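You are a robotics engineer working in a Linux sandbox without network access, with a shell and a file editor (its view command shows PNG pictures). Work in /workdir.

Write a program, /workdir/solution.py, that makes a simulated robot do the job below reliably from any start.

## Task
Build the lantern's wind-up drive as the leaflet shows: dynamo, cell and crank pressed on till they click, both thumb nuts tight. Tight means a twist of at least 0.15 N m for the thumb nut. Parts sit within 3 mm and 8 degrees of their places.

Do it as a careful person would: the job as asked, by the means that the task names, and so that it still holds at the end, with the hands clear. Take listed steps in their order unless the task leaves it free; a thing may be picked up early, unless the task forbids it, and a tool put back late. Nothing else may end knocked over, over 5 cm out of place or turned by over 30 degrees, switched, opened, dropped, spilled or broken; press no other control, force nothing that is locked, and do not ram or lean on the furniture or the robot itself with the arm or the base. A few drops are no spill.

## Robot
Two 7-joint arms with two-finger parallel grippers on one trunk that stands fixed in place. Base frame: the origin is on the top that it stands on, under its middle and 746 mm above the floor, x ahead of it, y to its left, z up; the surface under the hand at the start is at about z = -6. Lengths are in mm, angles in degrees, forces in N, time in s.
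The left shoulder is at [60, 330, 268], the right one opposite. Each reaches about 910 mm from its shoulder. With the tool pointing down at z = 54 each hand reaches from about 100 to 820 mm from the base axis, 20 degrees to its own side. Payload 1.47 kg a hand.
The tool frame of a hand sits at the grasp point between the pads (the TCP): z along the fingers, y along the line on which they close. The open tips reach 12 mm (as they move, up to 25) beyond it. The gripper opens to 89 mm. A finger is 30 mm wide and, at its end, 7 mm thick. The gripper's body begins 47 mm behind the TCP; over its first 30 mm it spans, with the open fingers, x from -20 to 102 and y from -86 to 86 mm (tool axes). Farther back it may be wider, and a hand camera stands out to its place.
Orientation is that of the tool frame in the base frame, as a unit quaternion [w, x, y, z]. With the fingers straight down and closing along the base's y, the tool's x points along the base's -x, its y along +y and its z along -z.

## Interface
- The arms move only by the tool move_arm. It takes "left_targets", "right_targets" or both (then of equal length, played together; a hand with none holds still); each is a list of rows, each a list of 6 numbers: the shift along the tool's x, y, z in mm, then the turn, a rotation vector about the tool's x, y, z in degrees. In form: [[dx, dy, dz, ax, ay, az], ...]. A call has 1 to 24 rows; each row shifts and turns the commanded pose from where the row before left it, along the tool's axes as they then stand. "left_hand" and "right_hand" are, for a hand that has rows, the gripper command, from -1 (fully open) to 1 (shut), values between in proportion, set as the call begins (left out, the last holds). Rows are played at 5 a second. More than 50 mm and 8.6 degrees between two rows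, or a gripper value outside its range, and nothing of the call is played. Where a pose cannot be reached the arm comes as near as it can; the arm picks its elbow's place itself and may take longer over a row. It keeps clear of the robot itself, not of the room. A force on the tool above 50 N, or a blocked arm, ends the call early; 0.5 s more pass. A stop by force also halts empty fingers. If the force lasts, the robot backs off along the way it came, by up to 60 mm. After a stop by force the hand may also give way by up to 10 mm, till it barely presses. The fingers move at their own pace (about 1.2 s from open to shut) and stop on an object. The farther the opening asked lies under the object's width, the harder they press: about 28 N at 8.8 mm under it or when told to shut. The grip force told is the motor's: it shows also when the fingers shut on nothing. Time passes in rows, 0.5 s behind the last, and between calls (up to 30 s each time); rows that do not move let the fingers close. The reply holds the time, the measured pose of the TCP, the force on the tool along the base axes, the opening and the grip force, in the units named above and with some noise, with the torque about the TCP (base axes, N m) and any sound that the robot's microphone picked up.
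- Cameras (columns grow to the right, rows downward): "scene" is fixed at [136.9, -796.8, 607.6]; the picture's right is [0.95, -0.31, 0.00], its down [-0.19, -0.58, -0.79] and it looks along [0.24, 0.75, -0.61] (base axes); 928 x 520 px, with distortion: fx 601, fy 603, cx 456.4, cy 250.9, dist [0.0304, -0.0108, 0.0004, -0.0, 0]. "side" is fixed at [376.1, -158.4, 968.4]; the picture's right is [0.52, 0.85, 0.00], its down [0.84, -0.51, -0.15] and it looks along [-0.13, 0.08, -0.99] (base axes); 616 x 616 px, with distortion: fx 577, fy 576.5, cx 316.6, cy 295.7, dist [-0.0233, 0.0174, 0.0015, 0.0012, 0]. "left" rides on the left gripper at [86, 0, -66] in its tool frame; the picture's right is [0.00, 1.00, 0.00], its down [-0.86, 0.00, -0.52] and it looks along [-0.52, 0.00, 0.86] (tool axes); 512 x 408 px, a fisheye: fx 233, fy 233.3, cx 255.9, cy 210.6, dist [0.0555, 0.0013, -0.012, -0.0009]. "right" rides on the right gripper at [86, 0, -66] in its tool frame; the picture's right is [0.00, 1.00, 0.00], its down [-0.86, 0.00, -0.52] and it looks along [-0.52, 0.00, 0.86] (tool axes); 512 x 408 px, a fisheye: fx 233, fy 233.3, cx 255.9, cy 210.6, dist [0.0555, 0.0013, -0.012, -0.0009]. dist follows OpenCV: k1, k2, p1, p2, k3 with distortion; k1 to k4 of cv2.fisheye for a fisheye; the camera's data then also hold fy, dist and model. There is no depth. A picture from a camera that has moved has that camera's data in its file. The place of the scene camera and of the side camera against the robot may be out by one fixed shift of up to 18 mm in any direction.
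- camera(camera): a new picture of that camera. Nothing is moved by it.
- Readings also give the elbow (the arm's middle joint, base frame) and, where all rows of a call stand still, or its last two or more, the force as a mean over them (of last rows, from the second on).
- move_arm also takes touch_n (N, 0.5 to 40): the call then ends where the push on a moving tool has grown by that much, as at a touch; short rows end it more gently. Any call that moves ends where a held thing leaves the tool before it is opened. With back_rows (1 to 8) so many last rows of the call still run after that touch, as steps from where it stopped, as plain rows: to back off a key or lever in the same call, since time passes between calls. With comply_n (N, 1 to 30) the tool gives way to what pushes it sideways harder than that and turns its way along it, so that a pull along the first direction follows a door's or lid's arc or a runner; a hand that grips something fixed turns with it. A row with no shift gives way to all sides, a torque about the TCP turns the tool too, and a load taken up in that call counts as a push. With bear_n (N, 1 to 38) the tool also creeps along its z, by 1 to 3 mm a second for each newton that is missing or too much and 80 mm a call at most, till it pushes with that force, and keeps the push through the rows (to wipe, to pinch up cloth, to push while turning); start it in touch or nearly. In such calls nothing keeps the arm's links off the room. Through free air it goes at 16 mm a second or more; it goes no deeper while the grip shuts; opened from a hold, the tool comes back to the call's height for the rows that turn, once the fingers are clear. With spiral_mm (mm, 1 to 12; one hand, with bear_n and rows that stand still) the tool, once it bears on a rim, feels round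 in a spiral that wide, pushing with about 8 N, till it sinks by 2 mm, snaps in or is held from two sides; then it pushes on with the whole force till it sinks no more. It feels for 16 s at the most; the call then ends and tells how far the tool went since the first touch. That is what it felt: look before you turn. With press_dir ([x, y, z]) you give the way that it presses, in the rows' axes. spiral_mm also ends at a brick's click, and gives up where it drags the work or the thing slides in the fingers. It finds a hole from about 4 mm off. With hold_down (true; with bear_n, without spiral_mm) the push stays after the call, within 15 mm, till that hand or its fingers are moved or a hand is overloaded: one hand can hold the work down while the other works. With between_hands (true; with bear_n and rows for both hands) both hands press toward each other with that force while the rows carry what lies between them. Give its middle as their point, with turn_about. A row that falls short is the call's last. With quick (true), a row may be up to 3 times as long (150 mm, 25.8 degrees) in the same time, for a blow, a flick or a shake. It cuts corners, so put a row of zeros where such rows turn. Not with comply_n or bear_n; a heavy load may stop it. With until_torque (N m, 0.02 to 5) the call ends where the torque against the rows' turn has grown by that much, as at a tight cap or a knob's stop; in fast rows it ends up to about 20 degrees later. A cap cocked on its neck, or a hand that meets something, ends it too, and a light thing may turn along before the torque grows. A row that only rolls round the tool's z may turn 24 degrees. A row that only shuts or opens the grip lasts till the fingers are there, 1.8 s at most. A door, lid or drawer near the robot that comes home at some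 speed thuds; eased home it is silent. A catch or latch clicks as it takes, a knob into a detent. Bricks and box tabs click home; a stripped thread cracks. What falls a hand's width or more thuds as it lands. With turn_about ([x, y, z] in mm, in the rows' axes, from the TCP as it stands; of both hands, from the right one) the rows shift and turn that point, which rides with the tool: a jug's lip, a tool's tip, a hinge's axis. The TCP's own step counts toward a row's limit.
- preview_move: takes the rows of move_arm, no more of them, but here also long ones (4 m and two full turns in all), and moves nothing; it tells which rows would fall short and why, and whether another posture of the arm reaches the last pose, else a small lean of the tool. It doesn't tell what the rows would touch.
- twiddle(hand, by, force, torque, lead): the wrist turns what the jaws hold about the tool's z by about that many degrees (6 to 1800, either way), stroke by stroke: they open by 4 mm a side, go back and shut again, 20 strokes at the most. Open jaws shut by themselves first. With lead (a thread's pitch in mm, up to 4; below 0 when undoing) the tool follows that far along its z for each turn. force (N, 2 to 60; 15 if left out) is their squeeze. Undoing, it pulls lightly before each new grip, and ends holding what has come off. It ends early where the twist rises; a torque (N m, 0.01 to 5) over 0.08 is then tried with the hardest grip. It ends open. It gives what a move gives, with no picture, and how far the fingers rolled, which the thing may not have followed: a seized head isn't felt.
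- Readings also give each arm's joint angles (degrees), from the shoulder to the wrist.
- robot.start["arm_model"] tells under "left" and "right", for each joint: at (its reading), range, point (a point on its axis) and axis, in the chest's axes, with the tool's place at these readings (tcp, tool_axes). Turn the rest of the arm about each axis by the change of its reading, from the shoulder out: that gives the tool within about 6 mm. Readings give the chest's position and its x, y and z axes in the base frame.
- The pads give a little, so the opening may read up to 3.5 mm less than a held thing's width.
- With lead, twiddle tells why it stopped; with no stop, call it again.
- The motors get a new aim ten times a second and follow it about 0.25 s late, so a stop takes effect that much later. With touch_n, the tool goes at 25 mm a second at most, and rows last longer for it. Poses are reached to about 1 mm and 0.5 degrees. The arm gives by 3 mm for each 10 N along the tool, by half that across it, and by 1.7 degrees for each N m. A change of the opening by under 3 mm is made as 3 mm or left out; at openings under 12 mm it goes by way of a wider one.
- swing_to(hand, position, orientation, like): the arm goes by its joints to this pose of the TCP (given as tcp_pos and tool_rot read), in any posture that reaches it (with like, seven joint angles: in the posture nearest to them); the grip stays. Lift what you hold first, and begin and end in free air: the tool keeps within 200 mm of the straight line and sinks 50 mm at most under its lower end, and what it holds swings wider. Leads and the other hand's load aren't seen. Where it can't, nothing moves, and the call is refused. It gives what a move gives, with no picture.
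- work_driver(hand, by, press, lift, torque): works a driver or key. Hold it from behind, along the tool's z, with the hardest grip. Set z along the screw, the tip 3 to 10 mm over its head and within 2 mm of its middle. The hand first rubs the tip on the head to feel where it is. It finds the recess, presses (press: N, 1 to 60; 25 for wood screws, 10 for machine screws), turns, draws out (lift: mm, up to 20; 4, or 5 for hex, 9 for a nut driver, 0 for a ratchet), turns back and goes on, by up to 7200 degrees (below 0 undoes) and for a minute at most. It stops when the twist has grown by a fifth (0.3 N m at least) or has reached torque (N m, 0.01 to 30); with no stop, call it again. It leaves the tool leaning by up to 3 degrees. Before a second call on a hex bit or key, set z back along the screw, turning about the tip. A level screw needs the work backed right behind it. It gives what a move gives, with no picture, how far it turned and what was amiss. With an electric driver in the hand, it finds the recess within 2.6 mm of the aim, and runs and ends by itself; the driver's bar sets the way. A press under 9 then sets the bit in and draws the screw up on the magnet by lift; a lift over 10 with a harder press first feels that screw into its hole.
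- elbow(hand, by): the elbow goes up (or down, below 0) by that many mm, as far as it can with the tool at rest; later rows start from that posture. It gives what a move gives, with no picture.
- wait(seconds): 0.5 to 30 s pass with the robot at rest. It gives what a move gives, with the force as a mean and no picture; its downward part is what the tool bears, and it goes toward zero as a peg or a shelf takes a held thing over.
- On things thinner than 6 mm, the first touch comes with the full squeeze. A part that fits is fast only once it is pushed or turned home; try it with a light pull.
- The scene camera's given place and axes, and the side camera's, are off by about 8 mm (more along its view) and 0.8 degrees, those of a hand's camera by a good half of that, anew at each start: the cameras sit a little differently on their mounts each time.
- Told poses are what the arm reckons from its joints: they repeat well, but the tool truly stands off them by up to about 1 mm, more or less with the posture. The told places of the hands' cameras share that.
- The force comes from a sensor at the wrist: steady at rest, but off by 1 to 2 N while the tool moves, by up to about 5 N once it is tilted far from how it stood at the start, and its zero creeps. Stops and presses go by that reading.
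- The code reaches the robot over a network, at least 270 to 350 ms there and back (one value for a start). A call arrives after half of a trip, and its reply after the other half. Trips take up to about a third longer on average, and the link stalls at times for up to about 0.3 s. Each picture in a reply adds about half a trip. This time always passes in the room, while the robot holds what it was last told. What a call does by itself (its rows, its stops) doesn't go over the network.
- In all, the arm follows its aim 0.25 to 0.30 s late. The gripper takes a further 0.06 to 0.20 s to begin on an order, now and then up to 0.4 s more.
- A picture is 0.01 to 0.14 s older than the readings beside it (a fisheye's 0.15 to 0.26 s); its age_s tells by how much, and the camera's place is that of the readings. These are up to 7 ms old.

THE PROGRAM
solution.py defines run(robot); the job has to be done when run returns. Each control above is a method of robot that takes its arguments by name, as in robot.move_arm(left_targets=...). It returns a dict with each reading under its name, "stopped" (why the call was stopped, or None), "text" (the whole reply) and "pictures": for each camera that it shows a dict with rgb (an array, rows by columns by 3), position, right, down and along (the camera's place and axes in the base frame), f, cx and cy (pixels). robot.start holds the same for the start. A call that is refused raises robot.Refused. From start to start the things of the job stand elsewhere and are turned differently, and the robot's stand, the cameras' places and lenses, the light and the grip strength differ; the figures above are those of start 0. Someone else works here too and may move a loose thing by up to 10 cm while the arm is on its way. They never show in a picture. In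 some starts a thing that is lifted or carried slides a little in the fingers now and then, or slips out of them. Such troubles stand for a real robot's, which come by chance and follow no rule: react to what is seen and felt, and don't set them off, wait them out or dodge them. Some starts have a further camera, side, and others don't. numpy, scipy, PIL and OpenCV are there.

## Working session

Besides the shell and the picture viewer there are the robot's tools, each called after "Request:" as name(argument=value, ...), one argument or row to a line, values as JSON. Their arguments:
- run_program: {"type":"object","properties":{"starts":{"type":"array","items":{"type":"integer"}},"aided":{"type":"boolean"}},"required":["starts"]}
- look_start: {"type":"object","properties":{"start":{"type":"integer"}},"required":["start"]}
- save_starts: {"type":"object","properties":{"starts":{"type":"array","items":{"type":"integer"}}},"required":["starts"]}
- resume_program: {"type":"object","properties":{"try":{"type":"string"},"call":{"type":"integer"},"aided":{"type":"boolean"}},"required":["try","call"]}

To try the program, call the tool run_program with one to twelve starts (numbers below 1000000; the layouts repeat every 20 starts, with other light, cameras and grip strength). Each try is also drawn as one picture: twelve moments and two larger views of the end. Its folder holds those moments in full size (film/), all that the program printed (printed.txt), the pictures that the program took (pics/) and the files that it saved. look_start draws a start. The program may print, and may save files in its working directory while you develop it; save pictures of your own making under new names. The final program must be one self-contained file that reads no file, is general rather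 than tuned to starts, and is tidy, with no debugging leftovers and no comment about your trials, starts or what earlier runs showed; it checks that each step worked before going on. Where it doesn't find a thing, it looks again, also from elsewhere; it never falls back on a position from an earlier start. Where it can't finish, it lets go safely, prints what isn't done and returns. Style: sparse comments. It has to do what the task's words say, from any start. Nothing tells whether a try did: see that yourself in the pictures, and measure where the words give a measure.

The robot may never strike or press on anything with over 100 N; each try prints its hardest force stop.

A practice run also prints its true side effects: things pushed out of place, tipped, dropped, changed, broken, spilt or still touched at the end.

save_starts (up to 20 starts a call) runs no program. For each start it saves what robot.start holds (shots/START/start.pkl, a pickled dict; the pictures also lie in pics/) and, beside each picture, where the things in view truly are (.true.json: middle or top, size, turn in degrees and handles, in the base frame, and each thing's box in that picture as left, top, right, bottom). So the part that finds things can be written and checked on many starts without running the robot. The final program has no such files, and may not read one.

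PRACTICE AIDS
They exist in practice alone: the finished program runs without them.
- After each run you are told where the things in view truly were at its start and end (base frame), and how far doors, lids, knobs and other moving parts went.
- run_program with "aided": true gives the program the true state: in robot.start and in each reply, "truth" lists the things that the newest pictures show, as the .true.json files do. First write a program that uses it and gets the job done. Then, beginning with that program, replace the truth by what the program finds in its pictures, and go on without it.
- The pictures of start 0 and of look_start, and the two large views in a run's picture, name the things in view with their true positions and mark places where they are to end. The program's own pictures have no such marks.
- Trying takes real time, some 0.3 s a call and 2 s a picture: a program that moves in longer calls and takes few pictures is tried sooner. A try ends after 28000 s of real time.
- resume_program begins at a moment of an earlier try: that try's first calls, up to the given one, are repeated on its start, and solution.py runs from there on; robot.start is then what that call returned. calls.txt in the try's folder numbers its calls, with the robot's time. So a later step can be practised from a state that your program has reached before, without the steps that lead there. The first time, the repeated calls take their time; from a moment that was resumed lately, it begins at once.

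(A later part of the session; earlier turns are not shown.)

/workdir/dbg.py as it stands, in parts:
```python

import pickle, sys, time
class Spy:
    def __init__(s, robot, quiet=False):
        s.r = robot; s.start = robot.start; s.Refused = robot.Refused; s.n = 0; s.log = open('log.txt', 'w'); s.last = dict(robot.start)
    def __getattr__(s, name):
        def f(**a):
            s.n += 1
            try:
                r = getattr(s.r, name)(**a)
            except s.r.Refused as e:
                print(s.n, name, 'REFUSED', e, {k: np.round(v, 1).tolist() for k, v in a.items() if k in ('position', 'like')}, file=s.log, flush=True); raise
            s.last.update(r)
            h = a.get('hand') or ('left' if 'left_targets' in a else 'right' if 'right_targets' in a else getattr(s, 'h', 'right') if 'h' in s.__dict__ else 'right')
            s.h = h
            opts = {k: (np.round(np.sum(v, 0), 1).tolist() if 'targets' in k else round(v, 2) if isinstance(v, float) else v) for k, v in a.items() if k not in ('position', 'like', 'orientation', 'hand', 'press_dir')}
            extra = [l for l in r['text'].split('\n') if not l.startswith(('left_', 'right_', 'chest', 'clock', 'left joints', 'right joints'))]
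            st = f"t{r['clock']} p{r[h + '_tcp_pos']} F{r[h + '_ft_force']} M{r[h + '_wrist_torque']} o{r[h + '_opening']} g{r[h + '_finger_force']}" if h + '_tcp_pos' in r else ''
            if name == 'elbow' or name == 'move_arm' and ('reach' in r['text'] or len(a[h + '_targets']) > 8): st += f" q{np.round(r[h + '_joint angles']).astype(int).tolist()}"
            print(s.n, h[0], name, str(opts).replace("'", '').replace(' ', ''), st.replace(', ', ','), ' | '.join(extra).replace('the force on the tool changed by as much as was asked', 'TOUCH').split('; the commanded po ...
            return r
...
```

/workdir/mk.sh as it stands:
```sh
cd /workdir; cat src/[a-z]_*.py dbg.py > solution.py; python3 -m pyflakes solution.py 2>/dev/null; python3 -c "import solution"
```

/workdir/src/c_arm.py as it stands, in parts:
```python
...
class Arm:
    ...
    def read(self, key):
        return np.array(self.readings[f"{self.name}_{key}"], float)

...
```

```bash
cd /workdir && cat src/e_see.py dev.py nt.sh seg.sh ed.py; ls runs | tail -30
```

```text
# ---------------------------------------------------------------- seeing

def edge_maps(img, slack, rough=0.0):
    """How near each pixel lies to a clear edge, for eight directions of the edge's normal."""
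    uv = np.stack(np.meshgrid(np.arange(img.shape[1]), np.arange(img.shape[0])), -1).astype(np.float32)
    img = cv2.GaussianBlur(img, (0, 0), 0.6 + rough)
    dx, dy = (cv2.Sobel(img, -1, *d) / 8 * (1 + rough / 2) for d in ((1, 0), (0, 1)))
    ways = [np.array([np.cos(a), np.sin(a)], np.float32) for a in np.arange(8) * np.pi / 8]
    slopes, maps = [norm(dx * a + dy * b) for a, b in ways], []
    for k, (way, slope) in enumerate(zip(ways, slopes)):
        faint = 1.5 + 0.025 * img.mean(-1) + 1.5 * slopes[k - 4]
        crest = np.maximum(slope - 0.5 * np.maximum(*(sample(slope, uv + s * (3 + rough) * way) for s in (-1, 1))), 0)
        crest *= (slope >= sample(slope, uv + way)) & (slope >= sample(slope, uv - way))
        clear = crest ** 2 / (crest ** 2 + faint ** 2)
        wide = [cv2.warpAffine(clear, np.c_[np.eye(2), np.round(s * slack * way)], clear.shape[::-1]) * np.exp(-s * s)
                for s in np.linspace(-1.5, 1.5, 2 * int(1.5 * slack) + 3)]
        maps.append(cv2.GaussianBlur(np.max(wide, 0), (0, 0), 0.7))
    return maps


def edge_layers(normals):
    return np.round(np.arctan2(normals[..., 1], normals[..., 0]) * 8 / np.pi).astype(int) % 8


class Camera:
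    """A hand camera: its lens, how it truly sits on its mount, and the board's colour as it sees it."""

    def __init__(self, pic):
        self.lens, self.fix = Lens(pic), np.eye(4)
        self.board_tint = np.array([-0.05, -0.05])


class View:
    def __init__(self, pic, camera, tool, opening):
        self.camera, self.lens, self.told, self.tool = camera, camera.lens, told_pose(pic), tool
        self.img = cv2.GaussianBlur(pic["rgb"].astype(np.float32), (0, 0), 0.6)
        self.solids = [(seen_hand(round(opening)), tool)]

    @property
    def pose(self):
        return self.told @ self.camera.fix

    @property
    def eye(self):
        return self.pose[:3, 3]

    def project(self, P):
        return self.lens.project(apply(inv(self.pose), P))

    def scale(self, point):
        return self.lens.f[0] / norm(point - self.eye)

    def sees(self, P, solids=(), margin=1.0):
        uv, eye = self.project(P), self.eye
        size = np.array(self.lens.size[::-1])
        ok = (np.abs(uv - size / 2) < size / 2 - 5).all(-1) & (norm(uv - self.lens.c) < 0.48 * size[0])
        for shape, T in self.solids + list(solids):
            ok[ok] = shape.hits(apply(inv(T), eye), (P[ok] - eye) @ T[:3, :3], margin) > 1
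        return ok

    def outline(self, shape, T, step, solids=()):
        """Visible edge points of a shape, with their pixels and normals."""
        P, along = shape.edges(apply(inv(T), self.eye), step)
        ok = self.sees(apply(T, P), solids)
        P, along = P[ok], along[ok]
        uv = self.project(apply(T, P))
        return P, uv, unit(self.project(apply(T, P + 0.1 * along)) - uv)[:, ::-1] * [1, -1]

    def snap(self, uv, normals, reach, rough=0.0):
        """Offset along each normal to the likeliest edge within reach, and how clear that edge is."""
        pad = np.ceil(reach + 1.5 + 2 * rough)
        s = np.arange(-pad, pad + 0.1, 0.5)
        line = uv[:, None] + s[:, None] * normals[:, None]
        side = normals[:, None, ::-1] * [1, -1]
        taps = [sample(self.img, line + k * side) for k in np.linspace(-1, 1, 5) * (1 + 1.3 * rough)]
        profile, sideways = np.mean(taps, 0), (taps[-1] - taps[0]) / (2 + 2.6 * rough)
        if rough:
            profile = ndimage.gaussian_filter1d(profile, 2 * rough, axis=1)
        slope, s = norm(profile[:, 2:] - profile[:, :-2]) * (1 + rough / 2), s[2:-2]
        a, b, c = slope[:, :-2], slope[:, 1:-1], slope[:, 2:]
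        faint = 2.0 + 0.03 * profile[:, 2:-2].mean(-1) + 1.5 * norm(sideways[:, 2:-2])
        clear = b * b / (b * b + faint * faint) * ((b >= a) & (b > c) & (np.abs(s) <= reach + 0.25))
        pick = np.arange(len(uv)), (clear * np.exp(-(s / reach) ** 2)).argmax(1)
        return s[pick[1]] + 0.25 * (a - c)[pick] / np.minimum((a - 2 * b + c)[pick], -1e-3), clear[pick]

    def colours(self, uv):
        """Red/green and blue/green log ratios against the board's, and brightness."""
        rgb = sample(self.img, uv) + 2
        tint = np.log(rgb[..., ::2] / rgb[..., 1:2]) - self.camera.board_tint
        return tint[..., 0], tint[..., 1], rgb.mean(-1)

    def ambient(self):
        return cv2.medianBlur(self.img.mean(-1).astype(np.uint8), 151).astype(np.float32) + 1

    def edges(self):
        return np.pad(edge_maps(self.img, 1.6), ((0, 0), (1, 1), (1, 1)))

    def votes(self, shape, T, poses, solids=()):
        """For each pose near T, how many of the shape's edge points then lie on edges."""
        P, _, normals = self.outline(shape, T, 1.5, solids)
        some = slice(None, None, len(P) // 250 + 1)
        uv = self.project(P[some] @ poses[:, :3, :3].transpose(0, 2, 1) + poses[:, None, :3, 3])
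        u, v = np.moveaxis(np.clip(np.round(uv).astype(int), -1, self.lens.size[::-1]) + 1, -1, 0)
        return self.edges[edge_layers(normals[some]), v, u].sum(1)

    def paint(self, name, uv):
        """How much each pixel looks like the paint, from -1 to 1."""
        red, blue, light = self.colours(uv)
        shade = light / (sample(self.ambient, uv) + 1)
        gold = ramp(-blue, 0.18, 0.3) * ramp(red, 0, 0.08) * ramp(red, 0.5, 0.4)
        green = ramp(-red, 0.05, 0.16) * ramp(-blue, 0.02, 0.1)
        grey = ramp(red, 0.015, 0.04) * ramp(red, 0.14, 0.09) * ramp(blue, -0.08, -0.03) * ramp(blue, 0.12, 0.08)
        return 2 * {
            "yellow": np.maximum(gold, 0.5 * ramp(light, 215, 235)),
            "brass": np.maximum(gold, 0.5 * ramp(light, 215, 235)),
            "green": green,
            "blue": ramp(blue - red, 0.07, 0.17) * ramp(blue, 0.03, 0.1),
            "white": grey * ramp(shade, 0.4, 1.0),
            "black": (0.35 + 0.65 * grey) * ramp(shade, 0.95, 0.6) * (1 - gold),
            "steel": (0.5 + 0.15 * grey) * (1 - np.maximum(gold, green)),
        }[name] - 1


@functools.lru_cache(maxsize=None)
def seen_hand(opening):
    return Shape(boxes=[(-24, 33, -56, 56, -90, -44)] + finger_boxes(opening))


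def fit_edges(views, shape, poses, spread, reaches, solids=(), rough=0.0, step=1.5):
    """Find the small vector x, about `spread` in size, for which the shape at poses(x) lies on the views' edges."""
    x, prior = np.zeros(len(spread)), np.diag(1 / np.square(spread))
    to_camera = [inv(view.pose) for view in views]
    for reach in reaches:
        found, weights = [], []
        for view, T in zip(views, poses(x)):
            P, uv, normals = view.outline(shape, T, step, solids)
            offset, clear = view.snap(uv, normals, reach, rough * view.scale(T[:3, 3]))
            found.append((P, uv + np.clip(offset, -reach, reach)[:, None] * normals, normals))
            weights.append(clear)

        def misses(x):
            return np.concatenate([((view.lens.project(apply(C @ T, P)) - uv) * normals).sum(1)
                                   for view, C, T, (P, uv, normals) in zip(views, to_camera, poses(x), found)])

        miss, dx = misses(x), 0 * x
        J = np.stack([(misses(x + 0.01 * e) - miss) / 0.01 for e in np.eye(len(x))], 1)
        for soft in (0.8, 0.5, 0.35, 0.3, 0.3):
            JW = J.T * np.concatenate(weights) / (1 + ((miss + J @ dx) / (soft * reach)) ** 2) ** 1.5
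            dx = -np.linalg.solve(JW @ J + prior * reach, JW @ miss + prior @ x * reach)
        x = x + dx
    return x


def edge_score(view, shape, T, solids=(), rough=0.0):
    """How many edge points show in the view, and their share that lies on an edge."""
    _, uv, normals = view.outline(shape, T, 1.5, solids)
    scale = view.scale(T[:3, 3])
    offset, clear = view.snap(uv, normals, 2.0 + rough, rough * scale)
    return len(uv), (clear * np.exp(-(offset / (0.5 + scale * (0.4 + 0.4 * rough))) ** 2)).sum() / max(len(uv), 1)


def slid(T, x):
    return shift(x[0], x[1], x[2]) @ T @ turn(Z, x[3])


def mean_score(views, shape, T, solids=(), rough=0.0):
    counts, scores = np.transpose([edge_score(view, shape, T, solids, rough) for view in views])
    return counts @ scores / max(counts.sum(), 1)


def likely_slides(views, shape, T, solids, reach, step=1.25, yaws=(0,), count=3):
    """The best few distinct poses of the shape slid and turned on its level."""
    axis = np.arange(-reach, reach + 0.1, step)
    moves = np.array(list(itertools.product(yaws, axis, axis)))
    poses = np.repeat([about(T[:3, 3], turn(Z, yaw)) @ T for yaw in yaws], len(axis) ** 2, 0)
    poses[:, :2, 3] += moves[:, 1:]
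    votes = sum(view.votes(shape, T, poses, solids) for view in views)
    for _ in range(count):
        best = votes.argmax()
        votes[norm(moves - moves[best]) < 2 * step] = 0
        yield poses[best]


def find_level(views, shape, T, solids=(), riders=(), reach=10.0, yaw=5.0):
    """Follow a shape that may have slid a little, with the riders (in its axes) on it: (score, pose)."""
    def hiding(pose):
        return [*solids, *((rider, pose @ place) for rider, place in riders)]

    fits = []
    for guess in (T, *likely_slides(views, shape, T, hiding(T), reach, reach / 8, np.linspace(-yaw, yaw, 15))):
        pose = slid(guess, fit_edges(views, shape, lambda x: [slid(guess, x)] * len(views), [5, 5, 0.01, 3],
                                     (4, 2.5, 1.5, 1.5), hiding(guess), step=2.0))
        fits.append((mean_score(views, shape, pose, hiding(pose)), pose))
    return max(fits, key=lambda fit: fit[0] - 0.018 * min(norm(fit[1][:3, 3] - T[:3, 3]), 5) / len(views))


def spot_frame(view):
    """Rough poses of what looks like the frame's red base."""
    cell = 3.0
    xs, ys = np.arange(100, 700, cell), np.arange(-500, 500, cell)
    P = np.stack(np.meshgrid(xs, ys, [8.0]), -1).reshape(-1, 3)
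    red, blue, _ = view.colours(view.project(P))
    mask = ((red > 0.5) & (blue > -0.45 * red) & view.sees(P)).reshape(len(ys), len(xs)).astype(np.uint8)
    for bridge in (3, 25):
        whole = cv2.morphologyEx(mask, cv2.MORPH_CLOSE, np.ones((bridge, bridge)))
        whole = cv2.morphologyEx(whole, cv2.MORPH_OPEN, np.ones((13, 13)))
        for contour in cv2.findContours(whole, cv2.RETR_EXTERNAL, cv2.CHAIN_APPROX_SIMPLE)[0]:
            (i, j), (a, b), yaw = cv2.minAreaRect(contour)
            if 185 < max(a, b) * cell < 240 and 85 < min(a, b) * cell < 120 and cv2.contourArea(contour) > 0.7 * a * b:
                yield shift(xs[0] + i * cell, ys[0] + j * cell, 2) @ turn(Z, (yaw + 90 * (b > a)) % 180 - 180)


def calibrate(views, frame):
    """Settle the mount of the views' camera and the frame's pose together."""
    camera = views[0].camera

    def mount(x):
        return shift(x[4:7]) @ spin(x[7:10])

    def poses(x):
        return [view.pose @ inv(view.pose @ mount(x)) @ slid(frame, x) for view in views]

    for reaches in ((16, 14, 12, 10, 8, 8, 6, 6, 4, 4), (3, 2, 2, 1.5, 1.5)):
        x = fit_edges(views, FRAME, poses, [10, 10, 10, 3] + [5] * 3 + [0.5] * 3, reaches, step=3.0)
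        camera.fix, frame = camera.fix @ mount(x), slid(frame, x)
    return frame


def balance(view, frame):
    """Take the camera's colour cast from the board round the frame."""
    P = apply(frame, list(itertools.product(range(-240, 241, 10), range(-110, 111, 10), [0])))
    red, blue, _ = view.colours(view.project(P[view.sees(P, [(FRAME, frame)])]))
    view.camera.board_tint = view.camera.board_tint + [np.median(red), np.median(blue)]
import pickle,glob,time,sys,os
for _f in sorted(glob.glob('/workdir/src/[a-z]_*.py')):
    exec(compile(open(_f).read(),_f,'exec'))
from vis import save,tile,look_at
RUNS=['005_start0','005_start2','005_start14','006_start4','006_start9','006_start13','006_start17','006_start18','006_start19']
def tool_of(r,h):
    T=shift(r[h+'_tcp_pos']); T[:3,:3]=Rot.from_quat(np.roll(r[h+'_tool_rot'],-1)).as_matrix(); return T
def load(run):
    cams={};out=[]
    for f in sorted(glob.glob(f'/workdir/runs/{run}/snap*.pkl')):
        d=pickle.load(open(f,'rb')); p,r=d[:2]; w=os.path.basename(f)[:-4].split('_'); h='left' if 'left' in w else 'right'
        cams.setdefault(h,Camera(p))
        v=View(p,cams[h],tool_of(r,h),r[h+'_opening']); v.hand=h; v.tag=w[-1]; v.n=int(w[0][4:]); v.pic=p; v.r=r
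        v.truth,v.c=d[2:] if len(d)>2 else (None,None)
        out.append(v)
    return out
def overlay(v,shape,T,px=300,solids=(),zoom=1.25,step=1.5):
    P,_=shape.edges(apply(inv(T),v.eye),step); al=v.project(apply(T,P))
    _,uv,_=v.outline(shape,T,step,solids)
    c=(al.min(0)+al.max(0))/2; k=px/(np.ptp(al,axis=0).max()*zoom)
    A=np.array([[-k,0,px/2+k*c[0]],[0,-k,px/2+k*c[1]]]);im=cv2.warpAffine((255*(np.clip(v.img,0,255)/255)**0.75).astype(np.uint8),A,(px,px),flags=cv2.INTER_CUBIC)
    for q in uv@A[:,:2].T+A[:,2]:
        q=np.round(q).astype(int)
        if px>=300: cv2.circle(im,tuple(q),1,(0,255,255),-1)
        elif 0<=q.min() and q.max()<px: im[q[1],q[0]]=(0,255,255)
    return im
np.set_printoptions(precision=2,suppress=True,linewidth=170)
def loadcal(run):
    vs=load(run); cf=f'/tmp/cal_{run}.pkl'
    if not os.path.exists(cf):
        o={}
        for h in HANDS:
            sv=[v for v in vs if v.hand==h and v.tag=='survey']; fv=[v for v in vs if v.hand==h and v.tag=='frame']
            F=calibrate(sv+fv,fit_frame(sv[1],next(spot_frame(sv[1])),reaches=(8,6,4,3,2,1.5),lift=10)); o[h]=(F,sv[0].camera.fix)
        pickle.dump(o,open(cf,'wb'))
    o=pickle.load(open(cf,'rb'))
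    for v in vs: v.F,v.camera.fix=o[v.hand]
    for h in HANDS:
        v=[v for v in vs if v.hand==h][1]; balance(v,v.F)
    return vs
TAGS=dict(yellow=YELLOW,blue=BLUE,white=WHITE,dynamo=DYNAMO,cell=CELL,nut=NUT,crank=CRANK)
def groups(tags=TAGS,runs=RUNS):
    for r in runs:
        vs=[v for v in loadcal(r) if not (r=='005_start14' and v.n>=32)]
        for k,g in itertools.groupby([v for v in vs if v.tag in tags],lambda v:(v.tag,tuple(v.c))):
            yield r,k[0],list(g)
class Fake:
    Refused=Exception
    def __init__(s,n): s.start=pickle.load(open(f'/workdir/shots/{n}/start.pkl','rb'))
    def note(s,*a): print('##',*[np.round(x,2) if isinstance(x,(float,np.ndarray)) else x for x in a])
KINDS={k.name:k for k in (YELLOW,BLUE,WHITE,DYNAMO,CELL,NUT,CRANK,AXLE,PLATE)}
def kept(pat,by=''):
    for f in sorted(glob.glob(f'/workdir/runs/{pat}.pkl')):
        d=pickle.load(open(f,'rb'))
        if by not in d['by']: continue
        c=Camera(d['pic']); c.fix=d['fix']; c.board_tint=d['tint']
        v=View(d['pic'],c,d['tool'],d['opening']); v.d=d; v.f=f[14:-4]
        yield v
def put(arm,T,q=None,op=None):
    q=arm.chain.posture(T) if q is None else arm.chain.solve(T,q)
    arm.readings.update({arm.name+'_tcp_pos':T[:3,3],arm.name+'_tool_rot':np.roll(Rot.from_matrix(T[:3,:3]).as_quat(),1),arm.name+'_joint angles':q}); arm.aim=T
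    if op is not None: arm.readings[arm.name+'_opening']=op
def job_at(v):
    j=Job(Fake(int(v.f.split('start')[1].split('/')[0])%20)); d=v.d
    j.frame,j.board=d['frame'],d['board']; j.levels={h:j.board[2,3] for h in HANDS}
    for k,T,s in d['things']:
        t=Thing(KINDS[k],T); t.seat=None if s is None else SEATS[s]; j.things.append(t)
    put(j.arms[d['hand']],d['tool'],op=d['opening'])
    return j
TN={'storage cell':'cell','lantern crank':'crank'}
def truth_at(run,n):
    """last known true centres up to call n"""
    out={}
    for f in sorted(glob.glob(f'/workdir/runs/{run}/k*.pkl')):
        if int(f[-8:-4])>n: break
        tr=pickle.load(open(f,'rb'))['truth'] or []
        for name in {t['name'] for t in tr}:
            new=[np.array(t['centre'],float) for t in tr if t['name']==name and 'centre' in t]
            k=TN.get(name,name); out[k]=new+(out.get(k,[])[:4] if k in('thumb nut','axle') else [])
    return out
# notes only: nt.sh RUN from to
sh seg.sh $1 $2 $3 200 | grep '##\|REFUSED' | grep -v "${4:-pregrasp}" | sed 's/^## //; s/\(\.[0-9]\)0\b/\1/g' | tr '\n' ';'; echo
# seg.sh RUN from to
sh lg.sh runs/$1 | awk -v a=$2 -v b=$3 '{n=($1=="##")?substr($2,2)+0:$1+0} n>=a && n<=b' | grep -v 'every row is in reach' | sed 's/ M\[[^]]*\]//; s/ HEARD.*//; s/stopped in row \([0-9]*\) ([a-z]* hand):/r\1/' | cut -c1-${4:-230}
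import re
class F:
    def __init__(s,f): s.f='/workdir/src/'+f; s.s=open(s.f).read()
    def rep(s,a,b):
        assert s.s.count(a)==1,(s.s.count(a),a); s.s=s.s.replace(a,b); return s.save()
    def fn(s,name,new):
        """replace def/class `name` (any indent) by new text"""
        m=list(re.finditer(r'^( *)(def|class) '+name+r'\b',s.s,re.M)); assert len(m)==1,(name,len(m)); m=m[0]
        e=re.compile(r'\n+(?= {0,%d}[^ \n)])|\n*\Z'%len(m.group(1))).search(s.s,m.end())
        s.s=s.s[:m.start()]+new.strip('\n')+s.s[e.start():]
        if not new.strip(): s.s=re.sub(r'\n{4,}(?= )','\n\n',re.sub(r'\n{4,}(?=\S)','\n\n\n',s.s))
        return s.save()
    def save(s): open(s.f,'w').write(s.s); return s
011_start13
011_start14
011_start2
011_start3
011_start4
011_start5
012_start10
012_start11
012_start12
012_start15
012_start16
012_start17
012_start18
012_start19
012_start6
012_start7
012_start8
012_start9
013_start100
013_start101
013_start102
013_start103
013_start104
013_start105
013_start106
013_start107
013_start108
013_start109
013_start110
013_start111
```

```bash
cd /workdir && python3 - <<'E'
s=open('dbg.py').read()
s=s.replace("            s.n += 1\n","            s.n += 1\n            if s.n == CAP: raise RuntimeError('call cap')\n").replace("import pickle, sys, time\n","import pickle, sys, time\nCAP = 1400\n")
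open('dbg.py','w').write(s)
E
sh mk.sh; cp -r src src_v4; for r in runs/012_*; do echo $r $(tail -3 $r/printed.txt | grep calls); done; df -h /workdir | tail -1; du -sh runs
```

```text
runs/012_start10 calls 1665 cpu 255 clock 3194.9
runs/012_start11 calls 687 cpu 273 clock 1624.0
runs/012_start12 calls 662 cpu 243 clock 1573.5
runs/012_start15 calls 767 cpu 388 clock 1857.8
runs/012_start16 calls 757 cpu 309 clock 1756.5
runs/012_start17 calls 709 cpu 309 clock 1691.2
runs/012_start18 calls 1748 cpu 243 clock 3343.7
runs/012_start19 calls 759 cpu 313 clock 1802.5
runs/012_start6 calls 704 cpu 290 clock 1642.3
runs/012_start7 calls 690 cpu 287 clock 1587.0
runs/012_start8 calls 719 cpu 328 clock 1718.9
runs/012_start9 calls 756 cpu 323 clock 1726.4
/dev/vda        252G  7.6G   74G  10% /
6.1G	runs
```

Request:
run_program(
  starts=[20,21,22,23,24,25,30,33,34,38,40,41],
)

```text
start 20: the program ran to its end; ended at 2499 s after 1103 calls; force stops 0; side effects: none; picture: runs/014_start20/film.png
truly, at the start (base frame, mm): axle middle [239.0, 56.0, 39.0], turned -87.0 degrees; axle middle [241.0, 11.0, 39.0], turned -87.0 degrees; axle middle [244.0, -34.0, 39.0], turned -87.0 degrees; yellow gear middle [392.0, 126.0, 12.0], turned 164.0 degrees; blue gear middle [446.0, 26.0, 16.0], turned 113.0 degrees; white gear middle [215.0, -392.0, 25.0], turned -54.0 degrees; top plate middle [253.0, -184.0, 21.0], turned -87.0 degrees; dynamo middle [486.0, -87.0, 22.0], turned -31.0 degrees; storage cell middle [292.0, 125.0, 6.0], turned 121.0 degrees; thumb nut middle [282.0, -36.0, 12.0], turned -101.0 degrees; thumb nut middle [207.0, -330.0, 12.0], turned 15.0 degrees; lantern crank middle [474.0, -366.0, 15.0], turned -168.0 degrees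; lantern drive frame middle [391.0, -150.0, 44.0], turned -87.0 degrees; leaflet middle [619.0, -137.0, 139.0], turned -87.0 degrees; project board middle [456.0, -146.0, 12.0], turned -87.0 degrees
truly, at the end (base frame, mm): axle middle [392.0, -160.0, 45.0], turned -147.0 degrees; axle middle [390.0, -128.0, 45.0], turned -147.0 degrees; axle middle [244.0, -34.0, 39.0], turned -87.0 degrees; yellow gear middle [392.0, 126.0, 12.0], turned 164.0 degrees; blue gear middle [446.0, 26.0, 16.0], turned 113.0 degrees; white gear middle [215.0, -392.0, 25.0], turned -54.0 degrees; top plate middle [253.0, -184.0, 21.0], turned -87.0 degrees; dynamo middle [388.0, -95.0, 28.0], turned -103.0 degrees; storage cell middle [354.0, -92.0, 30.0], turned 40.0 degrees; thumb nut middle [282.0, -36.0, 12.0], turned -101.0 degrees; thumb nut middle [208.0, -330.0, 12.0], turned 15.0 degrees; lantern crank middle [474.0, -366.0, 15.0], turned -168.0 degrees
Trying again: something is in the way at the cell
Trying again: something is in the way at the cell
Trying again: the axle is not where it was
Trying again: no axle is to be seen
Trying again: the axle is not where it was
Trying again: the axle is not where it was
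Trying again: the axle is not where it was
Trying again: the axle is not where it was
Trying again: the axle is not where it was
Trying again: the axle is not where it was
Trying again: the axle is not where it was
Trying again: the axle is not where it was
Trying again: the axle is not where it was
Trying again: no way to take hold of the axle
Trying again: no way to take hold of the axle
Trying again: the axle is not where it was
Trying again: the axle is not where it was
Trying again: the axle is not where it was
Trying again: the axle is not where it was
Trying again: the axle is not where it was
Trying again: the axle is not where it was
Stopped because the axle is not where it was. Not fitted: axle, yellow gear, blue gear, white gear, top plate, thumb nut, thumb nut, crank.
calls 1103 cpu 789 clock 2498.4

start 21: the program ran to its end; ended at 2988 s after 1114 calls; force stops 0; side effects: none; picture: runs/014_start21/film.png
truly, at the start (base frame, mm): axle middle [160.0, 158.0, 39.0], turned -86.0 degrees; axle middle [164.0, 113.0, 39.0], turned -86.0 degrees; axle middle [167.0, 68.0, 39.0], turned -86.0 degrees; yellow gear middle [283.0, 229.0, 12.0], turned -76.0 degrees; blue gear middle [341.0, 154.0, 16.0], turned 62.0 degrees; white gear middle [400.0, -274.0, 25.0], turned -158.0 degrees; top plate middle [179.0, -81.0, 21.0], turned -86.0 degrees; dynamo middle [163.0, 226.0, 13.0], turned 70.0 degrees; storage cell middle [124.0, 17.0, 15.0], turned -87.0 degrees; thumb nut middle [336.0, -279.0, 12.0], turned -8.0 degrees; thumb nut middle [492.0, -289.0, 12.0], turned 92.0 degrees; lantern crank middle [295.0, -193.0, 15.0], turned -126.0 degrees; leaflet middle [544.0, -28.0, 139.0], turned -86.0 degrees; lantern drive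 frame middle [316.0, -46.0, 44.0], turned -86.0 degrees; project board middle [381.0, -41.0, 12.0], turned -86.0 degrees
truly, at the end (base frame, mm): axle middle [317.0, -90.0, 45.0], turned -116.0 degrees; axle middle [315.0, -58.0, 45.0], turned -96.0 degrees; axle middle [314.0, -25.0, 45.0], turned -36.0 degrees; yellow gear middle [314.0, -25.0, 45.0], turned -71.0 degrees; blue gear middle [316.0, -58.0, 55.0], turned 65.0 degrees; white gear middle [317.0, -90.0, 75.0], turned -169.0 degrees; top plate middle [314.0, -47.0, 70.0], turned -87.0 degrees; dynamo middle [312.0, 7.0, 28.0], turned 59.0 degrees; storage cell middle [277.0, 10.0, 30.0], turned 39.0 degrees; thumb nut middle [320.0, -138.0, 78.0], turned 5.0 degrees; thumb nut middle [310.0, 42.0, 78.0], turned -88.0 degrees; lantern crank middle [319.0, -107.0, 101.0], turned -86.0 degrees
Trying again: the crank slipped out
Trying again: no way to take hold of the crank
Trying again: something is in the way at the crank
Trying again: no way to take hold of the crank
Trying again: no way to take hold of the crank
Trying again: no way to take hold of the crank
Trying again: no way to take hold of the crank
Trying again: no way to take hold of the crank
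Trying again: something is in the way at the crank
Trying again: something is in the way at the crank
Trying again: something is in the way at the crank
Trying again: something is in the way at the crank
Trying again: the crank is not where it was
Trying again: the crank slipped out
Trying again: the crank slipped out
Done: the drive is built, its three press fits have clicked and both nuts are tight.
calls 1114 cpu 856 clock 2987.0

start 22: the program ran to its end; ended at 2948 s after 1413 calls; force stops 0; side effects: none; picture: runs/014_start22/film.png
truly, at the start (base frame, mm): axle middle [205.0, 247.0, 40.0], turned -96.0 degrees; axle middle [200.0, 202.0, 40.0], turned -96.0 degrees; axle middle [196.0, 158.0, 40.0], turned -96.0 degrees; yellow gear middle [278.0, 256.0, 16.0], turned 60.0 degrees; blue gear middle [441.0, 287.0, 12.0], turned -68.0 degrees; white gear middle [291.0, -182.0, 26.0], turned 165.0 degrees; top plate middle [181.0, 8.0, 21.0], turned -96.0 degrees; dynamo middle [209.0, 306.0, 18.0], turned 179.0 degrees; storage cell middle [403.0, -79.0, 16.0], turned 24.0 degrees; thumb nut middle [407.0, 7.0, 12.0], turned -79.0 degrees; thumb nut middle [399.0, -262.0, 9.0], turned 166.0 degrees; lantern crank middle [112.0, -35.0, 12.0], turned -157.0 degrees; leaflet middle [550.0, -4.0, 139.0], turned -96.0 degrees; project board middle [387.0, 13.0, 12.0], turned -96.0 degrees; lantern drive frame middle [323.0, 19.0, 45.0], turned -96.0 degrees
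truly, at the end (base frame, mm): axle middle [323.0, -24.0, 46.0], turned -126.0 degrees; axle middle [327.0, 8.0, 46.0], turned -97.0 degrees; axle middle [331.0, 41.0, 46.0], turned -97.0 degrees; yellow gear middle [331.0, 40.0, 46.0], turned 39.0 degrees; blue gear middle [327.0, 8.0, 56.0], turned -73.0 degrees; white gear middle [323.0, -24.0, 76.0], turned 177.0 degrees; top plate middle [329.0, 17.0, 71.0], turned -97.0 degrees; dynamo middle [335.0, 73.0, 29.0], turned -65.0 degrees; storage cell middle [302.0, 82.0, 30.0], turned -51.0 degrees; thumb nut middle [339.0, 108.0, 79.0], turned -91.0 degrees; thumb nut middle [380.0, -197.0, 12.0], turned -120.0 degrees; lantern crank middle [109.0, -36.0, 12.0], turned -162.0 degrees
Trying again: the dynamo slipped out
Trying again: the dynamo slipped out
Trying again: the top plate slipped out
Trying again: the top plate does not find its place
Trying again: the top plate does not find its place
Trying again: the top plate slipped out
Trying again: something is in the way at the top plate
Trying again: something is in the way at the top plate
Trying again: something is in the way at the top plate
Trying again: something is in the way at the top plate
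Trying again: something is in the way at the top plate
Trying again: the top plate slipped out
calls 1414 cpu 586 clock 2947.2
CRASH RuntimeError('call cap')

start 23: the program ran to its end; ended at 1564 s after 651 calls; force stops 0; side effects: none; picture: runs/014_start23/film.png
truly, at the start (base frame, mm): axle middle [233.0, 134.0, 32.0], turned -92.0 degrees; axle middle [231.0, 89.0, 32.0], turned -92.0 degrees; axle middle [229.0, 44.0, 32.0], turned -92.0 degrees; yellow gear middle [341.0, 153.0, 9.0], turned 132.0 degrees; blue gear middle [248.0, 198.0, 4.0], turned 180.0 degrees; white gear middle [491.0, -348.0, 18.0], turned -168.0 degrees; top plate middle [222.0, -106.0, 14.0], turned -92.0 degrees; dynamo middle [178.0, -80.0, 15.0], turned -154.0 degrees; storage cell middle [421.0, 195.0, -1.0], turned 29.0 degrees; thumb nut middle [220.0, -315.0, 5.0], turned 126.0 degrees; thumb nut middle [267.0, 28.0, 5.0], turned -9.0 degrees; lantern crank middle [328.0, -319.0, 8.0], turned 154.0 degrees; leaflet middle [592.0, -97.0, 132.0], turned -92.0 degrees; lantern drive frame middle [363.0, -87.0, 37.0], turned -92.0 degrees; project board middle [428.0, -90.0, 5.0], turned -92.0 degrees
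truly, at the end (base frame, mm): axle middle [359.0, -131.0, 38.0], turned -154.0 degrees; axle middle [361.0, -98.0, 38.0], turned -108.0 degrees; axle middle [363.0, -66.0, 38.0], turned -63.0 degrees; yellow gear middle [363.0, -66.0, 38.0], turned 144.0 degrees; blue gear middle [361.0, -98.0, 48.0], turned 175.0 degrees; white gear middle [359.0, -131.0, 68.0], turned -156.0 degrees; top plate middle [362.0, -89.0, 63.0], turned -93.0 degrees; dynamo middle [365.0, -33.0, 21.0], turned -98.0 degrees; storage cell middle [332.0, -26.0, 22.0], turned -156.0 degrees; thumb nut middle [357.0, -178.0, 71.0], turned 70.0 degrees; thumb nut middle [368.0, 2.0, 71.0], turned -35.0 degrees; lantern crank middle [358.0, -149.0, 94.0], turned -93.0 degrees
Done: the drive is built, its three press fits have clicked and both nuts are tight.
calls 651 cpu 216 clock 1563.9

start 24: the program ran to its end; ended at 1518 s after 653 calls; force stops 0; side effects: none; picture: runs/014_start24/film.png
truly, at the start (base frame, mm): axle middle [221.0, 181.0, 40.0], turned -86.0 degrees; axle middle [224.0, 136.0, 40.0], turned -86.0 degrees; axle middle [227.0, 91.0, 40.0], turned -86.0 degrees; yellow gear middle [448.0, 141.0, 17.0], turned -13.0 degrees; blue gear middle [237.0, 253.0, 8.0], turned 9.0 degrees; white gear middle [260.0, -232.0, 26.0], turned -28.0 degrees; top plate middle [238.0, -59.0, 22.0], turned -86.0 degrees; dynamo middle [153.0, 104.0, 19.0], turned 36.0 degrees; storage cell middle [178.0, 36.0, 16.0], turned 93.0 degrees; thumb nut middle [315.0, -310.0, 4.0], turned -122.0 degrees; thumb nut middle [464.0, -121.0, 13.0], turned 40.0 degrees; lantern crank middle [456.0, -296.0, 9.0], turned 18.0 degrees; lantern drive frame middle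 [376.0, -24.0, 46.0], turned -86.0 degrees; leaflet middle [604.0, -8.0, 140.0], turned -86.0 degrees; project board middle [441.0, -20.0, 13.0], turned -86.0 degrees
truly, at the end (base frame, mm): axle middle [374.0, -68.0, 46.0], turned -118.0 degrees; axle middle [372.0, -35.0, 46.0], turned -41.0 degrees; axle middle [370.0, -3.0, 46.0], turned -42.0 degrees; yellow gear middle [370.0, -3.0, 47.0], turned 66.0 degrees; blue gear middle [372.0, -35.0, 57.0], turned -1.0 degrees; white gear middle [374.0, -68.0, 76.0], turned -59.0 degrees; top plate middle [371.0, -24.0, 72.0], turned -86.0 degrees; dynamo middle [368.0, 29.0, 30.0], turned -60.0 degrees; storage cell middle [334.0, 32.0, 31.0], turned -74.0 degrees; thumb nut middle [366.0, 64.0, 80.0], turned 117.0 degrees; thumb nut middle [377.0, -115.0, 80.0], turned 36.0 degrees; lantern crank middle [375.0, -85.0, 102.0], turned -87.0 degrees
Trying again: the white gear is not where it was
Done: the drive is built, its three press fits have clicked and both nuts are tight.
calls 653 cpu 240 clock 1517.9

start 25: the program ran to its end; ended at 1799 s after 615 calls; force stops 0; side effects: none; picture: runs/014_start25/film.png
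truly, at the start (base frame, mm): axle middle [234.0, 103.0, 38.0], turned -93.0 degrees; axle middle [231.0, 59.0, 38.0], turned -93.0 degrees; axle middle [229.0, 14.0, 38.0], turned -93.0 degrees; yellow gear middle [364.0, 94.0, 15.0], turned 74.0 degrees; blue gear middle [236.0, 168.0, 10.0], turned -35.0 degrees; white gear middle [420.0, -278.0, 24.0], turned 13.0 degrees; top plate middle [220.0, -136.0, 20.0], turned -93.0 degrees; dynamo middle [191.0, 63.0, 21.0], turned -177.0 degrees; storage cell middle [360.0, 170.0, 5.0], turned 76.0 degrees; thumb nut middle [167.0, -110.0, 11.0], turned 49.0 degrees; thumb nut middle [254.0, -394.0, 2.0], turned -113.0 degrees; lantern crank middle [334.0, -269.0, 14.0], turned -80.0 degrees; lantern drive frame middle [361.0, -119.0, 43.0], turned -93.0 degrees; leaflet middle [590.0, -132.0, 138.0], turned -93.0 degrees; project board middle [426.0, -123.0, 11.0], turned -93.0 degrees
truly, at the end (base frame, mm): axle middle [361.0, -130.0, 44.0], turned -47.0 degrees; axle middle [363.0, -97.0, 44.0], turned -47.0 degrees; axle middle [297.0, -38.0, 8.0], turned 24.0 degrees; yellow gear middle [364.0, 94.0, 15.0], turned 74.0 degrees; blue gear middle [236.0, 168.0, 10.0], turned -35.0 degrees; white gear middle [420.0, -279.0, 24.0], turned 13.0 degrees; top plate middle [220.0, -136.0, 20.0], turned -93.0 degrees; dynamo middle [365.0, -65.0, 27.0], turned -105.0 degrees; storage cell middle [331.0, -58.0, 29.0], turned -76.0 degrees; thumb nut middle [167.0, -110.0, 11.0], turned 49.0 degrees; thumb nut middle [254.0, -394.0, 2.0], turned -113.0 degrees; lantern crank middle [334.0, -269.0, 14.0], turned -80.0 degrees
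Trying again: the axle slipped out
Trying again: no way to take hold of the axle
Trying again: the axle is not where it was
Trying again: no way to take hold of the axle
Trying again: no way to take hold of the axle
Trying again: the axle is not where it was
Trying again: no way to take hold of the axle
Trying again: no way to take hold of the axle
Trying again: no way to take hold of the axle
Trying again: no way to take hold of the axle
Trying again: no way to take hold of the axle
Trying again: no way to take hold of the axle
Trying again: no way to take hold of the axle
Trying again: no way to take hold of the axle
Trying again: the axle is not where it was
Trying again: no way to take hold of the axle
Trying again: no way to take hold of the axle
Trying again: no way to take hold of the axle
Stopped because no way to take hold of the axle. Not fitted: axle, yellow gear, blue gear, white gear, top plate, thumb nut, thumb nut, crank.
calls 615 cpu 999 clock 1799.0

start 30: the program ran to its end; ended at 1658 s after 679 calls; force stops 0; side effects: none; picture: runs/014_start30/film.png
truly, at the start (base frame, mm): axle middle [226.0, 296.0, 42.0], turned -84.0 degrees; axle middle [230.0, 252.0, 42.0], turned -84.0 degrees; axle middle [235.0, 207.0, 42.0], turned -84.0 degrees; yellow gear middle [351.0, 374.0, 14.0], turned -148.0 degrees; blue gear middle [481.0, 373.0, 17.0], turned -149.0 degrees; white gear middle [239.0, -114.0, 28.0], turned 169.0 degrees; top plate middle [249.0, 57.0, 23.0], turned -84.0 degrees; dynamo middle [271.0, 331.0, 25.0], turned -19.0 degrees; storage cell middle [189.0, 134.0, 18.0], turned 133.0 degrees; thumb nut middle [458.0, 212.0, 14.0], turned -140.0 degrees; thumb nut middle [372.0, -188.0, 5.0],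 turned -21.0 degrees; lantern crank middle [492.0, -144.0, 17.0], turned 46.0 degrees; leaflet middle [614.0, 119.0, 141.0], turned -84.0 degrees; lantern drive frame middle [386.0, 96.0, 47.0], turned -84.0 degrees; project board middle [451.0, 103.0, 14.0], turned -84.0 degrees
truly, at the end (base frame, mm): axle middle [381.0, 56.0, 48.0], turned -119.0 degrees; axle middle [379.0, 89.0, 48.0], turned -57.0 degrees; axle middle [378.0, 121.0, 48.0], turned -46.0 degrees; yellow gear middle [378.0, 121.0, 48.0], turned -160.0 degrees; blue gear middle [379.0, 89.0, 58.0], turned -159.0 degrees; white gear middle [381.0, 56.0, 78.0], turned 171.0 degrees; top plate middle [380.0, 100.0, 73.0], turned -88.0 degrees; dynamo middle [377.0, 154.0, 31.0], turned -31.0 degrees; storage cell middle [343.0, 157.0, 32.0], turned 131.0 degrees; thumb nut middle [383.0, 9.0, 81.0], turned -176.0 degrees; thumb nut middle [375.0, 189.0, 81.0], turned -25.0 degrees; lantern crank middle [382.0, 39.0, 103.0], turned -88.0 degrees
Trying again: the dynamo is not where it was
Done: the drive is built, its three press fits have clicked and both nuts are tight.
calls 679 cpu 227 clock 1657.8

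start 33: the program ran to its end; ended at 1559 s after 642 calls; force stops 0; side effects: none; picture: runs/014_start33/film.png
truly, at the start (base frame, mm): axle middle [191.0, 310.0, 34.0], turned -84.0 degrees; axle middle [196.0, 265.0, 34.0], turned -84.0 degrees; axle middle [201.0, 220.0, 34.0], turned -84.0 degrees; yellow gear middle [414.0, 328.0, 11.0], turned 39.0 degrees; blue gear middle [233.0, 338.0, 11.0], turned 85.0 degrees; white gear middle [373.0, -157.0, 18.0], turned -2.0 degrees; top plate middle [218.0, 71.0, 16.0], turned -84.0 degrees; dynamo middle [169.0, 51.0, 17.0], turned -29.0 degrees; storage cell middle [450.0, 112.0, 10.0], turned 103.0 degrees; thumb nut middle [164.0, 109.0, 7.0], turned -144.0 degrees; thumb nut middle [459.0, -55.0, 7.0], turned -1.0 degrees; lantern crank middle [468.0, -177.0, 1.0], turned -11.0 degrees; leaflet middle [581.0, 136.0, 134.0], turned -84.0 degrees; lantern drive frame middle [354.0, 111.0, 40.0], turned -84.0 degrees; project board middle [419.0, 119.0, 7.0], turned -84.0 degrees
truly, at the end (base frame, mm): axle middle [359.0, 66.0, 40.0], turned -145.0 degrees; axle middle [356.0, 99.0, 40.0], turned -84.0 degrees; axle middle [353.0, 131.0, 40.0], turned -66.0 degrees; yellow gear middle [352.0, 131.0, 41.0], turned -1.0 degrees; blue gear middle [356.0, 99.0, 51.0], turned 16.0 degrees; white gear middle [359.0, 66.0, 70.0], turned -9.0 degrees; top plate middle [355.0, 110.0, 66.0], turned -84.0 degrees; dynamo middle [349.0, 164.0, 24.0], turned 52.0 degrees; storage cell middle [315.0, 165.0, 25.0], turned 124.0 degrees; thumb nut middle [346.0, 198.0, 74.0], turned -131.0 degrees; thumb nut middle [364.0, 19.0, 74.0], turned -16.0 degrees; lantern crank middle [361.0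, 49.0, 96.0], turned -85.0 degrees
Done: the drive is built, its three press fits have clicked and both nuts are tight.
calls 642 cpu 255 clock 1558.3

start 34: the program ran to its end; ended at 2183 s after 721 calls; force stops 0; side effects: none; picture: runs/014_start34/film.png
truly, at the start (base frame, mm): axle middle [178.0, 226.0, 39.0], turned -97.0 degrees; axle middle [172.0, 181.0, 39.0], turned -97.0 degrees; axle middle [167.0, 137.0, 39.0], turned -97.0 degrees; yellow gear middle [289.0, 266.0, 13.0], turned -153.0 degrees; blue gear middle [375.0, 197.0, 15.0], turned 10.0 degrees; white gear middle [256.0, -271.0, 22.0], turned 42.0 degrees; top plate middle [149.0, -12.0, 20.0], turned -97.0 degrees; dynamo middle [84.0, 182.0, 11.0], turned 88.0 degrees; storage cell middle [447.0, 261.0, 6.0], turned 21.0 degrees; thumb nut middle [76.0, -70.0, 8.0], turned 70.0 degrees; thumb nut middle [182.0, -154.0, 11.0], turned -167.0 degrees; lantern crank middle [218.0, 154.0, 14.0], turned 141.0 degrees; leaflet middle [518.0, -31.0, 138.0], turned -97.0 degrees; project board middle [356.0, -12.0, 11.0], turned -97.0 degrees; lantern drive frame middle [291.0, -4.0, 44.0], turned -97.0 degrees
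truly, at the end (base frame, mm): axle middle [276.0, -24.0, 15.0], turned -11.0 degrees; axle middle [294.0, 19.0, 45.0], turned -96.0 degrees; axle middle [231.0, 132.0, 9.0], turned 113.0 degrees; yellow gear middle [289.0, 266.0, 13.0], turned -153.0 degrees; blue gear middle [375.0, 197.0, 15.0], turned 10.0 degrees; white gear middle [234.0, -352.0, 16.0], turned 47.0 degrees; top plate middle [149.0, -12.0, 20.0], turned -97.0 degrees; dynamo middle [298.0, 51.0, 28.0], turned -3.0 degrees; storage cell middle [265.0, 60.0, 29.0], turned 164.0 degrees; thumb nut middle [76.0, -70.0, 8.0], turned 70.0 degrees; thumb nut middle [182.0, -154.0, 11.0], turned -167.0 degrees; lantern crank middle [216.0, 159.0, 14.0], turned 144.0 degrees
Trying again: no free way for the left arm
Trying again: the axle slipped out
Trying again: the axle does not sit in its place
Trying again: the fingers missed the axle
Trying again: no way to take hold of the axle
Trying again: no way to take hold of the axle
Trying again: no way to take hold of the axle
Trying again: no way to take hold of the axle
Trying again: no way to take hold of the axle
Trying again: no way to take hold of the axle
Trying again: no way to take hold of the axle
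Trying again: no way to take hold of the axle
Trying again: no way to take hold of the axle
Trying again: no way to take hold of the axle
Trying again: no way to take hold of the axle
Trying again: no way to take hold of the axle
Trying again: no way to take hold of the axle
Trying again: no way to take hold of the axle
Trying again: no way to take hold of the axle
Stopped because no way to take hold of the axle. Not fitted: axle, axle, yellow gear, blue gear, white gear, top plate, thumb nut, thumb nut, crank.
calls 721 cpu 1269 clock 2182.8

start 38: the program ran to its end; ended at 1580 s after 656 calls; force stops 0; side effects: none; picture: runs/014_start38/film.png
truly, at the start (base frame, mm): axle middle [163.0, 125.0, 34.0], turned -84.0 degrees; axle middle [168.0, 81.0, 34.0], turned -84.0 degrees; axle middle [173.0, 36.0, 34.0], turned -84.0 degrees; yellow gear middle [311.0, 98.0, 10.0], turned 95.0 degrees; blue gear middle [399.0, 213.0, 7.0], turned 123.0 degrees; white gear middle [413.0, -299.0, 20.0], turned 57.0 degrees; top plate middle [189.0, -113.0, 15.0], turned -84.0 degrees; dynamo middle [316.0, 162.0, 17.0], turned -180.0 degrees; storage cell middle [139.0, -180.0, 10.0], turned -142.0 degrees; thumb nut middle [428.0, -73.0, 6.0], turned -80.0 degrees; thumb nut middle [495.0, -324.0, 2.0], turned -57.0 degrees; lantern crank middle [208.0, -328.0, 9.0], turned -51.0 degrees; leaflet middle [553.0, -48.0, 133.0], turned -84.0 degrees; project board middle [390.0, -66.0, 6.0], turned -84.0 degrees; lantern drive frame middle [326.0, -73.0, 39.0], turned -84.0 degrees
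truly, at the end (base frame, mm): axle middle [329.0, -117.0, 40.0], turned -146.0 degrees; axle middle [326.0, -85.0, 40.0], turned -40.0 degrees; axle middle [323.0, -52.0, 40.0], turned -116.0 degrees; yellow gear middle [324.0, -52.0, 40.0], turned 129.0 degrees; blue gear middle [326.0, -84.0, 50.0], turned -38.0 degrees; white gear middle [329.0, -118.0, 70.0], turned 33.0 degrees; top plate middle [326.0, -75.0, 65.0], turned -85.0 degrees; dynamo middle [321.0, -20.0, 23.0], turned 141.0 degrees; storage cell middle [286.0, -18.0, 24.0], turned -159.0 degrees; thumb nut middle [318.0, 15.0, 73.0], turned -130.0 degrees; thumb nut middle [333.0, -165.0, 73.0], turned -108.0 degrees; lantern crank middle [331.0, -135.0, 95.0], turned -84.0 degrees
Done: the drive is built, its three press fits have clicked and both nuts are tight.
calls 656 cpu 277 clock 1579.3

start 40: the program ran to its end; ended at 1588 s after 688 calls; force stops 0; side effects: none; picture: runs/014_start40/film.png
truly, at the start (base frame, mm): axle middle [239.0, 56.0, 41.0], turned -87.0 degrees; axle middle [241.0, 11.0, 41.0], turned -87.0 degrees; axle middle [244.0, -34.0, 41.0], turned -87.0 degrees; yellow gear middle [392.0, 126.0, 14.0], turned 164.0 degrees; blue gear middle [446.0, 26.0, 17.0], turned 113.0 degrees; white gear middle [215.0, -392.0, 27.0], turned -54.0 degrees; top plate middle [253.0, -184.0, 22.0], turned -87.0 degrees; dynamo middle [486.0, -87.0, 24.0], turned -31.0 degrees; storage cell middle [292.0, 125.0, 8.0], turned 121.0 degrees; thumb nut middle [282.0, -36.0, 13.0], turned -101.0 degrees; thumb nut middle [207.0, -330.0, 13.0], turned 15.0 degrees; lantern crank middle [474.0, -366.0, 16.0], turned -168.0 degrees; lantern drive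 frame middle [391.0, -150.0, 46.0], turned -87.0 degrees; leaflet middle [619.0, -137.0, 140.0], turned -87.0 degrees; project board middle [456.0, -146.0, 13.0], turned -87.0 degrees
truly, at the end (base frame, mm): axle middle [382.0, -186.0, 47.0], turned -61.0 degrees; axle middle [382.0, -153.0, 47.0], turned -88.0 degrees; axle middle [382.0, -121.0, 47.0], turned -74.0 degrees; yellow gear middle [382.0, -120.0, 47.0], turned 162.0 degrees; blue gear middle [382.0, -153.0, 57.0], turned 81.0 degrees; white gear middle [381.0, -186.0, 77.0], turned -100.0 degrees; top plate middle [382.0, -142.0, 72.0], turned -90.0 degrees; dynamo middle [382.0, -88.0, 30.0], turned -107.0 degrees; storage cell middle [348.0, -83.0, 31.0], turned 114.0 degrees; thumb nut middle [383.0, -53.0, 80.0], turned -138.0 degrees; thumb nut middle [381.0, -233.0, 80.0], turned -23.0 degrees; lantern crank middle [381.0, -203.0, 102.0], turned -90.0 degrees
Done: the drive is built, its three press fits have clicked and both nuts are tight.
calls 688 cpu 264 clock 1587.3

start 41: the program ran to its end; ended at 1791 s after 747 calls; force stops 0; side effects: none; picture: runs/014_start41/film.png
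truly, at the start (base frame, mm): axle middle [160.0, 158.0, 34.0], turned -86.0 degrees; axle middle [164.0, 113.0, 34.0], turned -86.0 degrees; axle middle [167.0, 68.0, 34.0], turned -86.0 degrees; yellow gear middle [283.0, 229.0, 7.0], turned -76.0 degrees; blue gear middle [341.0, 154.0, 10.0], turned 62.0 degrees; white gear middle [400.0, -274.0, 20.0], turned -158.0 degrees; top plate middle [179.0, -81.0, 15.0], turned -86.0 degrees; dynamo middle [163.0, 226.0, 8.0], turned 70.0 degrees; storage cell middle [124.0, 17.0, 10.0], turned -87.0 degrees; thumb nut middle [336.0, -279.0, 6.0], turned -8.0 degrees; thumb nut middle [492.0, -289.0, 6.0], turned 92.0 degrees; lantern crank middle [295.0, -193.0, 9.0], turned -126.0 degrees; leaflet middle [544.0, -28.0, 133.0], turned -86.0 degrees; project board middle [381.0, -41.0, 6.0], turned -86.0 degrees; lantern drive frame middle [316.0, -46.0, 39.0], turned -86.0 degrees
truly, at the end (base frame, mm): axle middle [321.0, -91.0, 40.0], turned -113.0 degrees; axle middle [319.0, -58.0, 40.0], turned -115.0 degrees; axle middle [316.0, -26.0, 40.0], turned -55.0 degrees; yellow gear middle [316.0, -26.0, 40.0], turned -83.0 degrees; blue gear middle [319.0, -58.0, 50.0], turned -8.0 degrees; white gear middle [321.0, -91.0, 70.0], turned -167.0 degrees; top plate middle [318.0, -48.0, 65.0], turned -85.0 degrees; dynamo middle [314.0, 6.0, 23.0], turned 60.0 degrees; storage cell middle [279.0, 9.0, 24.0], turned 117.0 degrees; thumb nut middle [311.0, 41.0, 73.0], turned -13.0 degrees; thumb nut middle [325.0, -138.0, 73.0], turned 120.0 degrees; lantern crank middle [323.0, -108.0, 95.0], turned -85.0 degrees
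Trying again: the yellow gear is not where it was
Done: the drive is built, its three press fits have clicked and both nuts are tight.
calls 747 cpu 315 clock 1790.5
```

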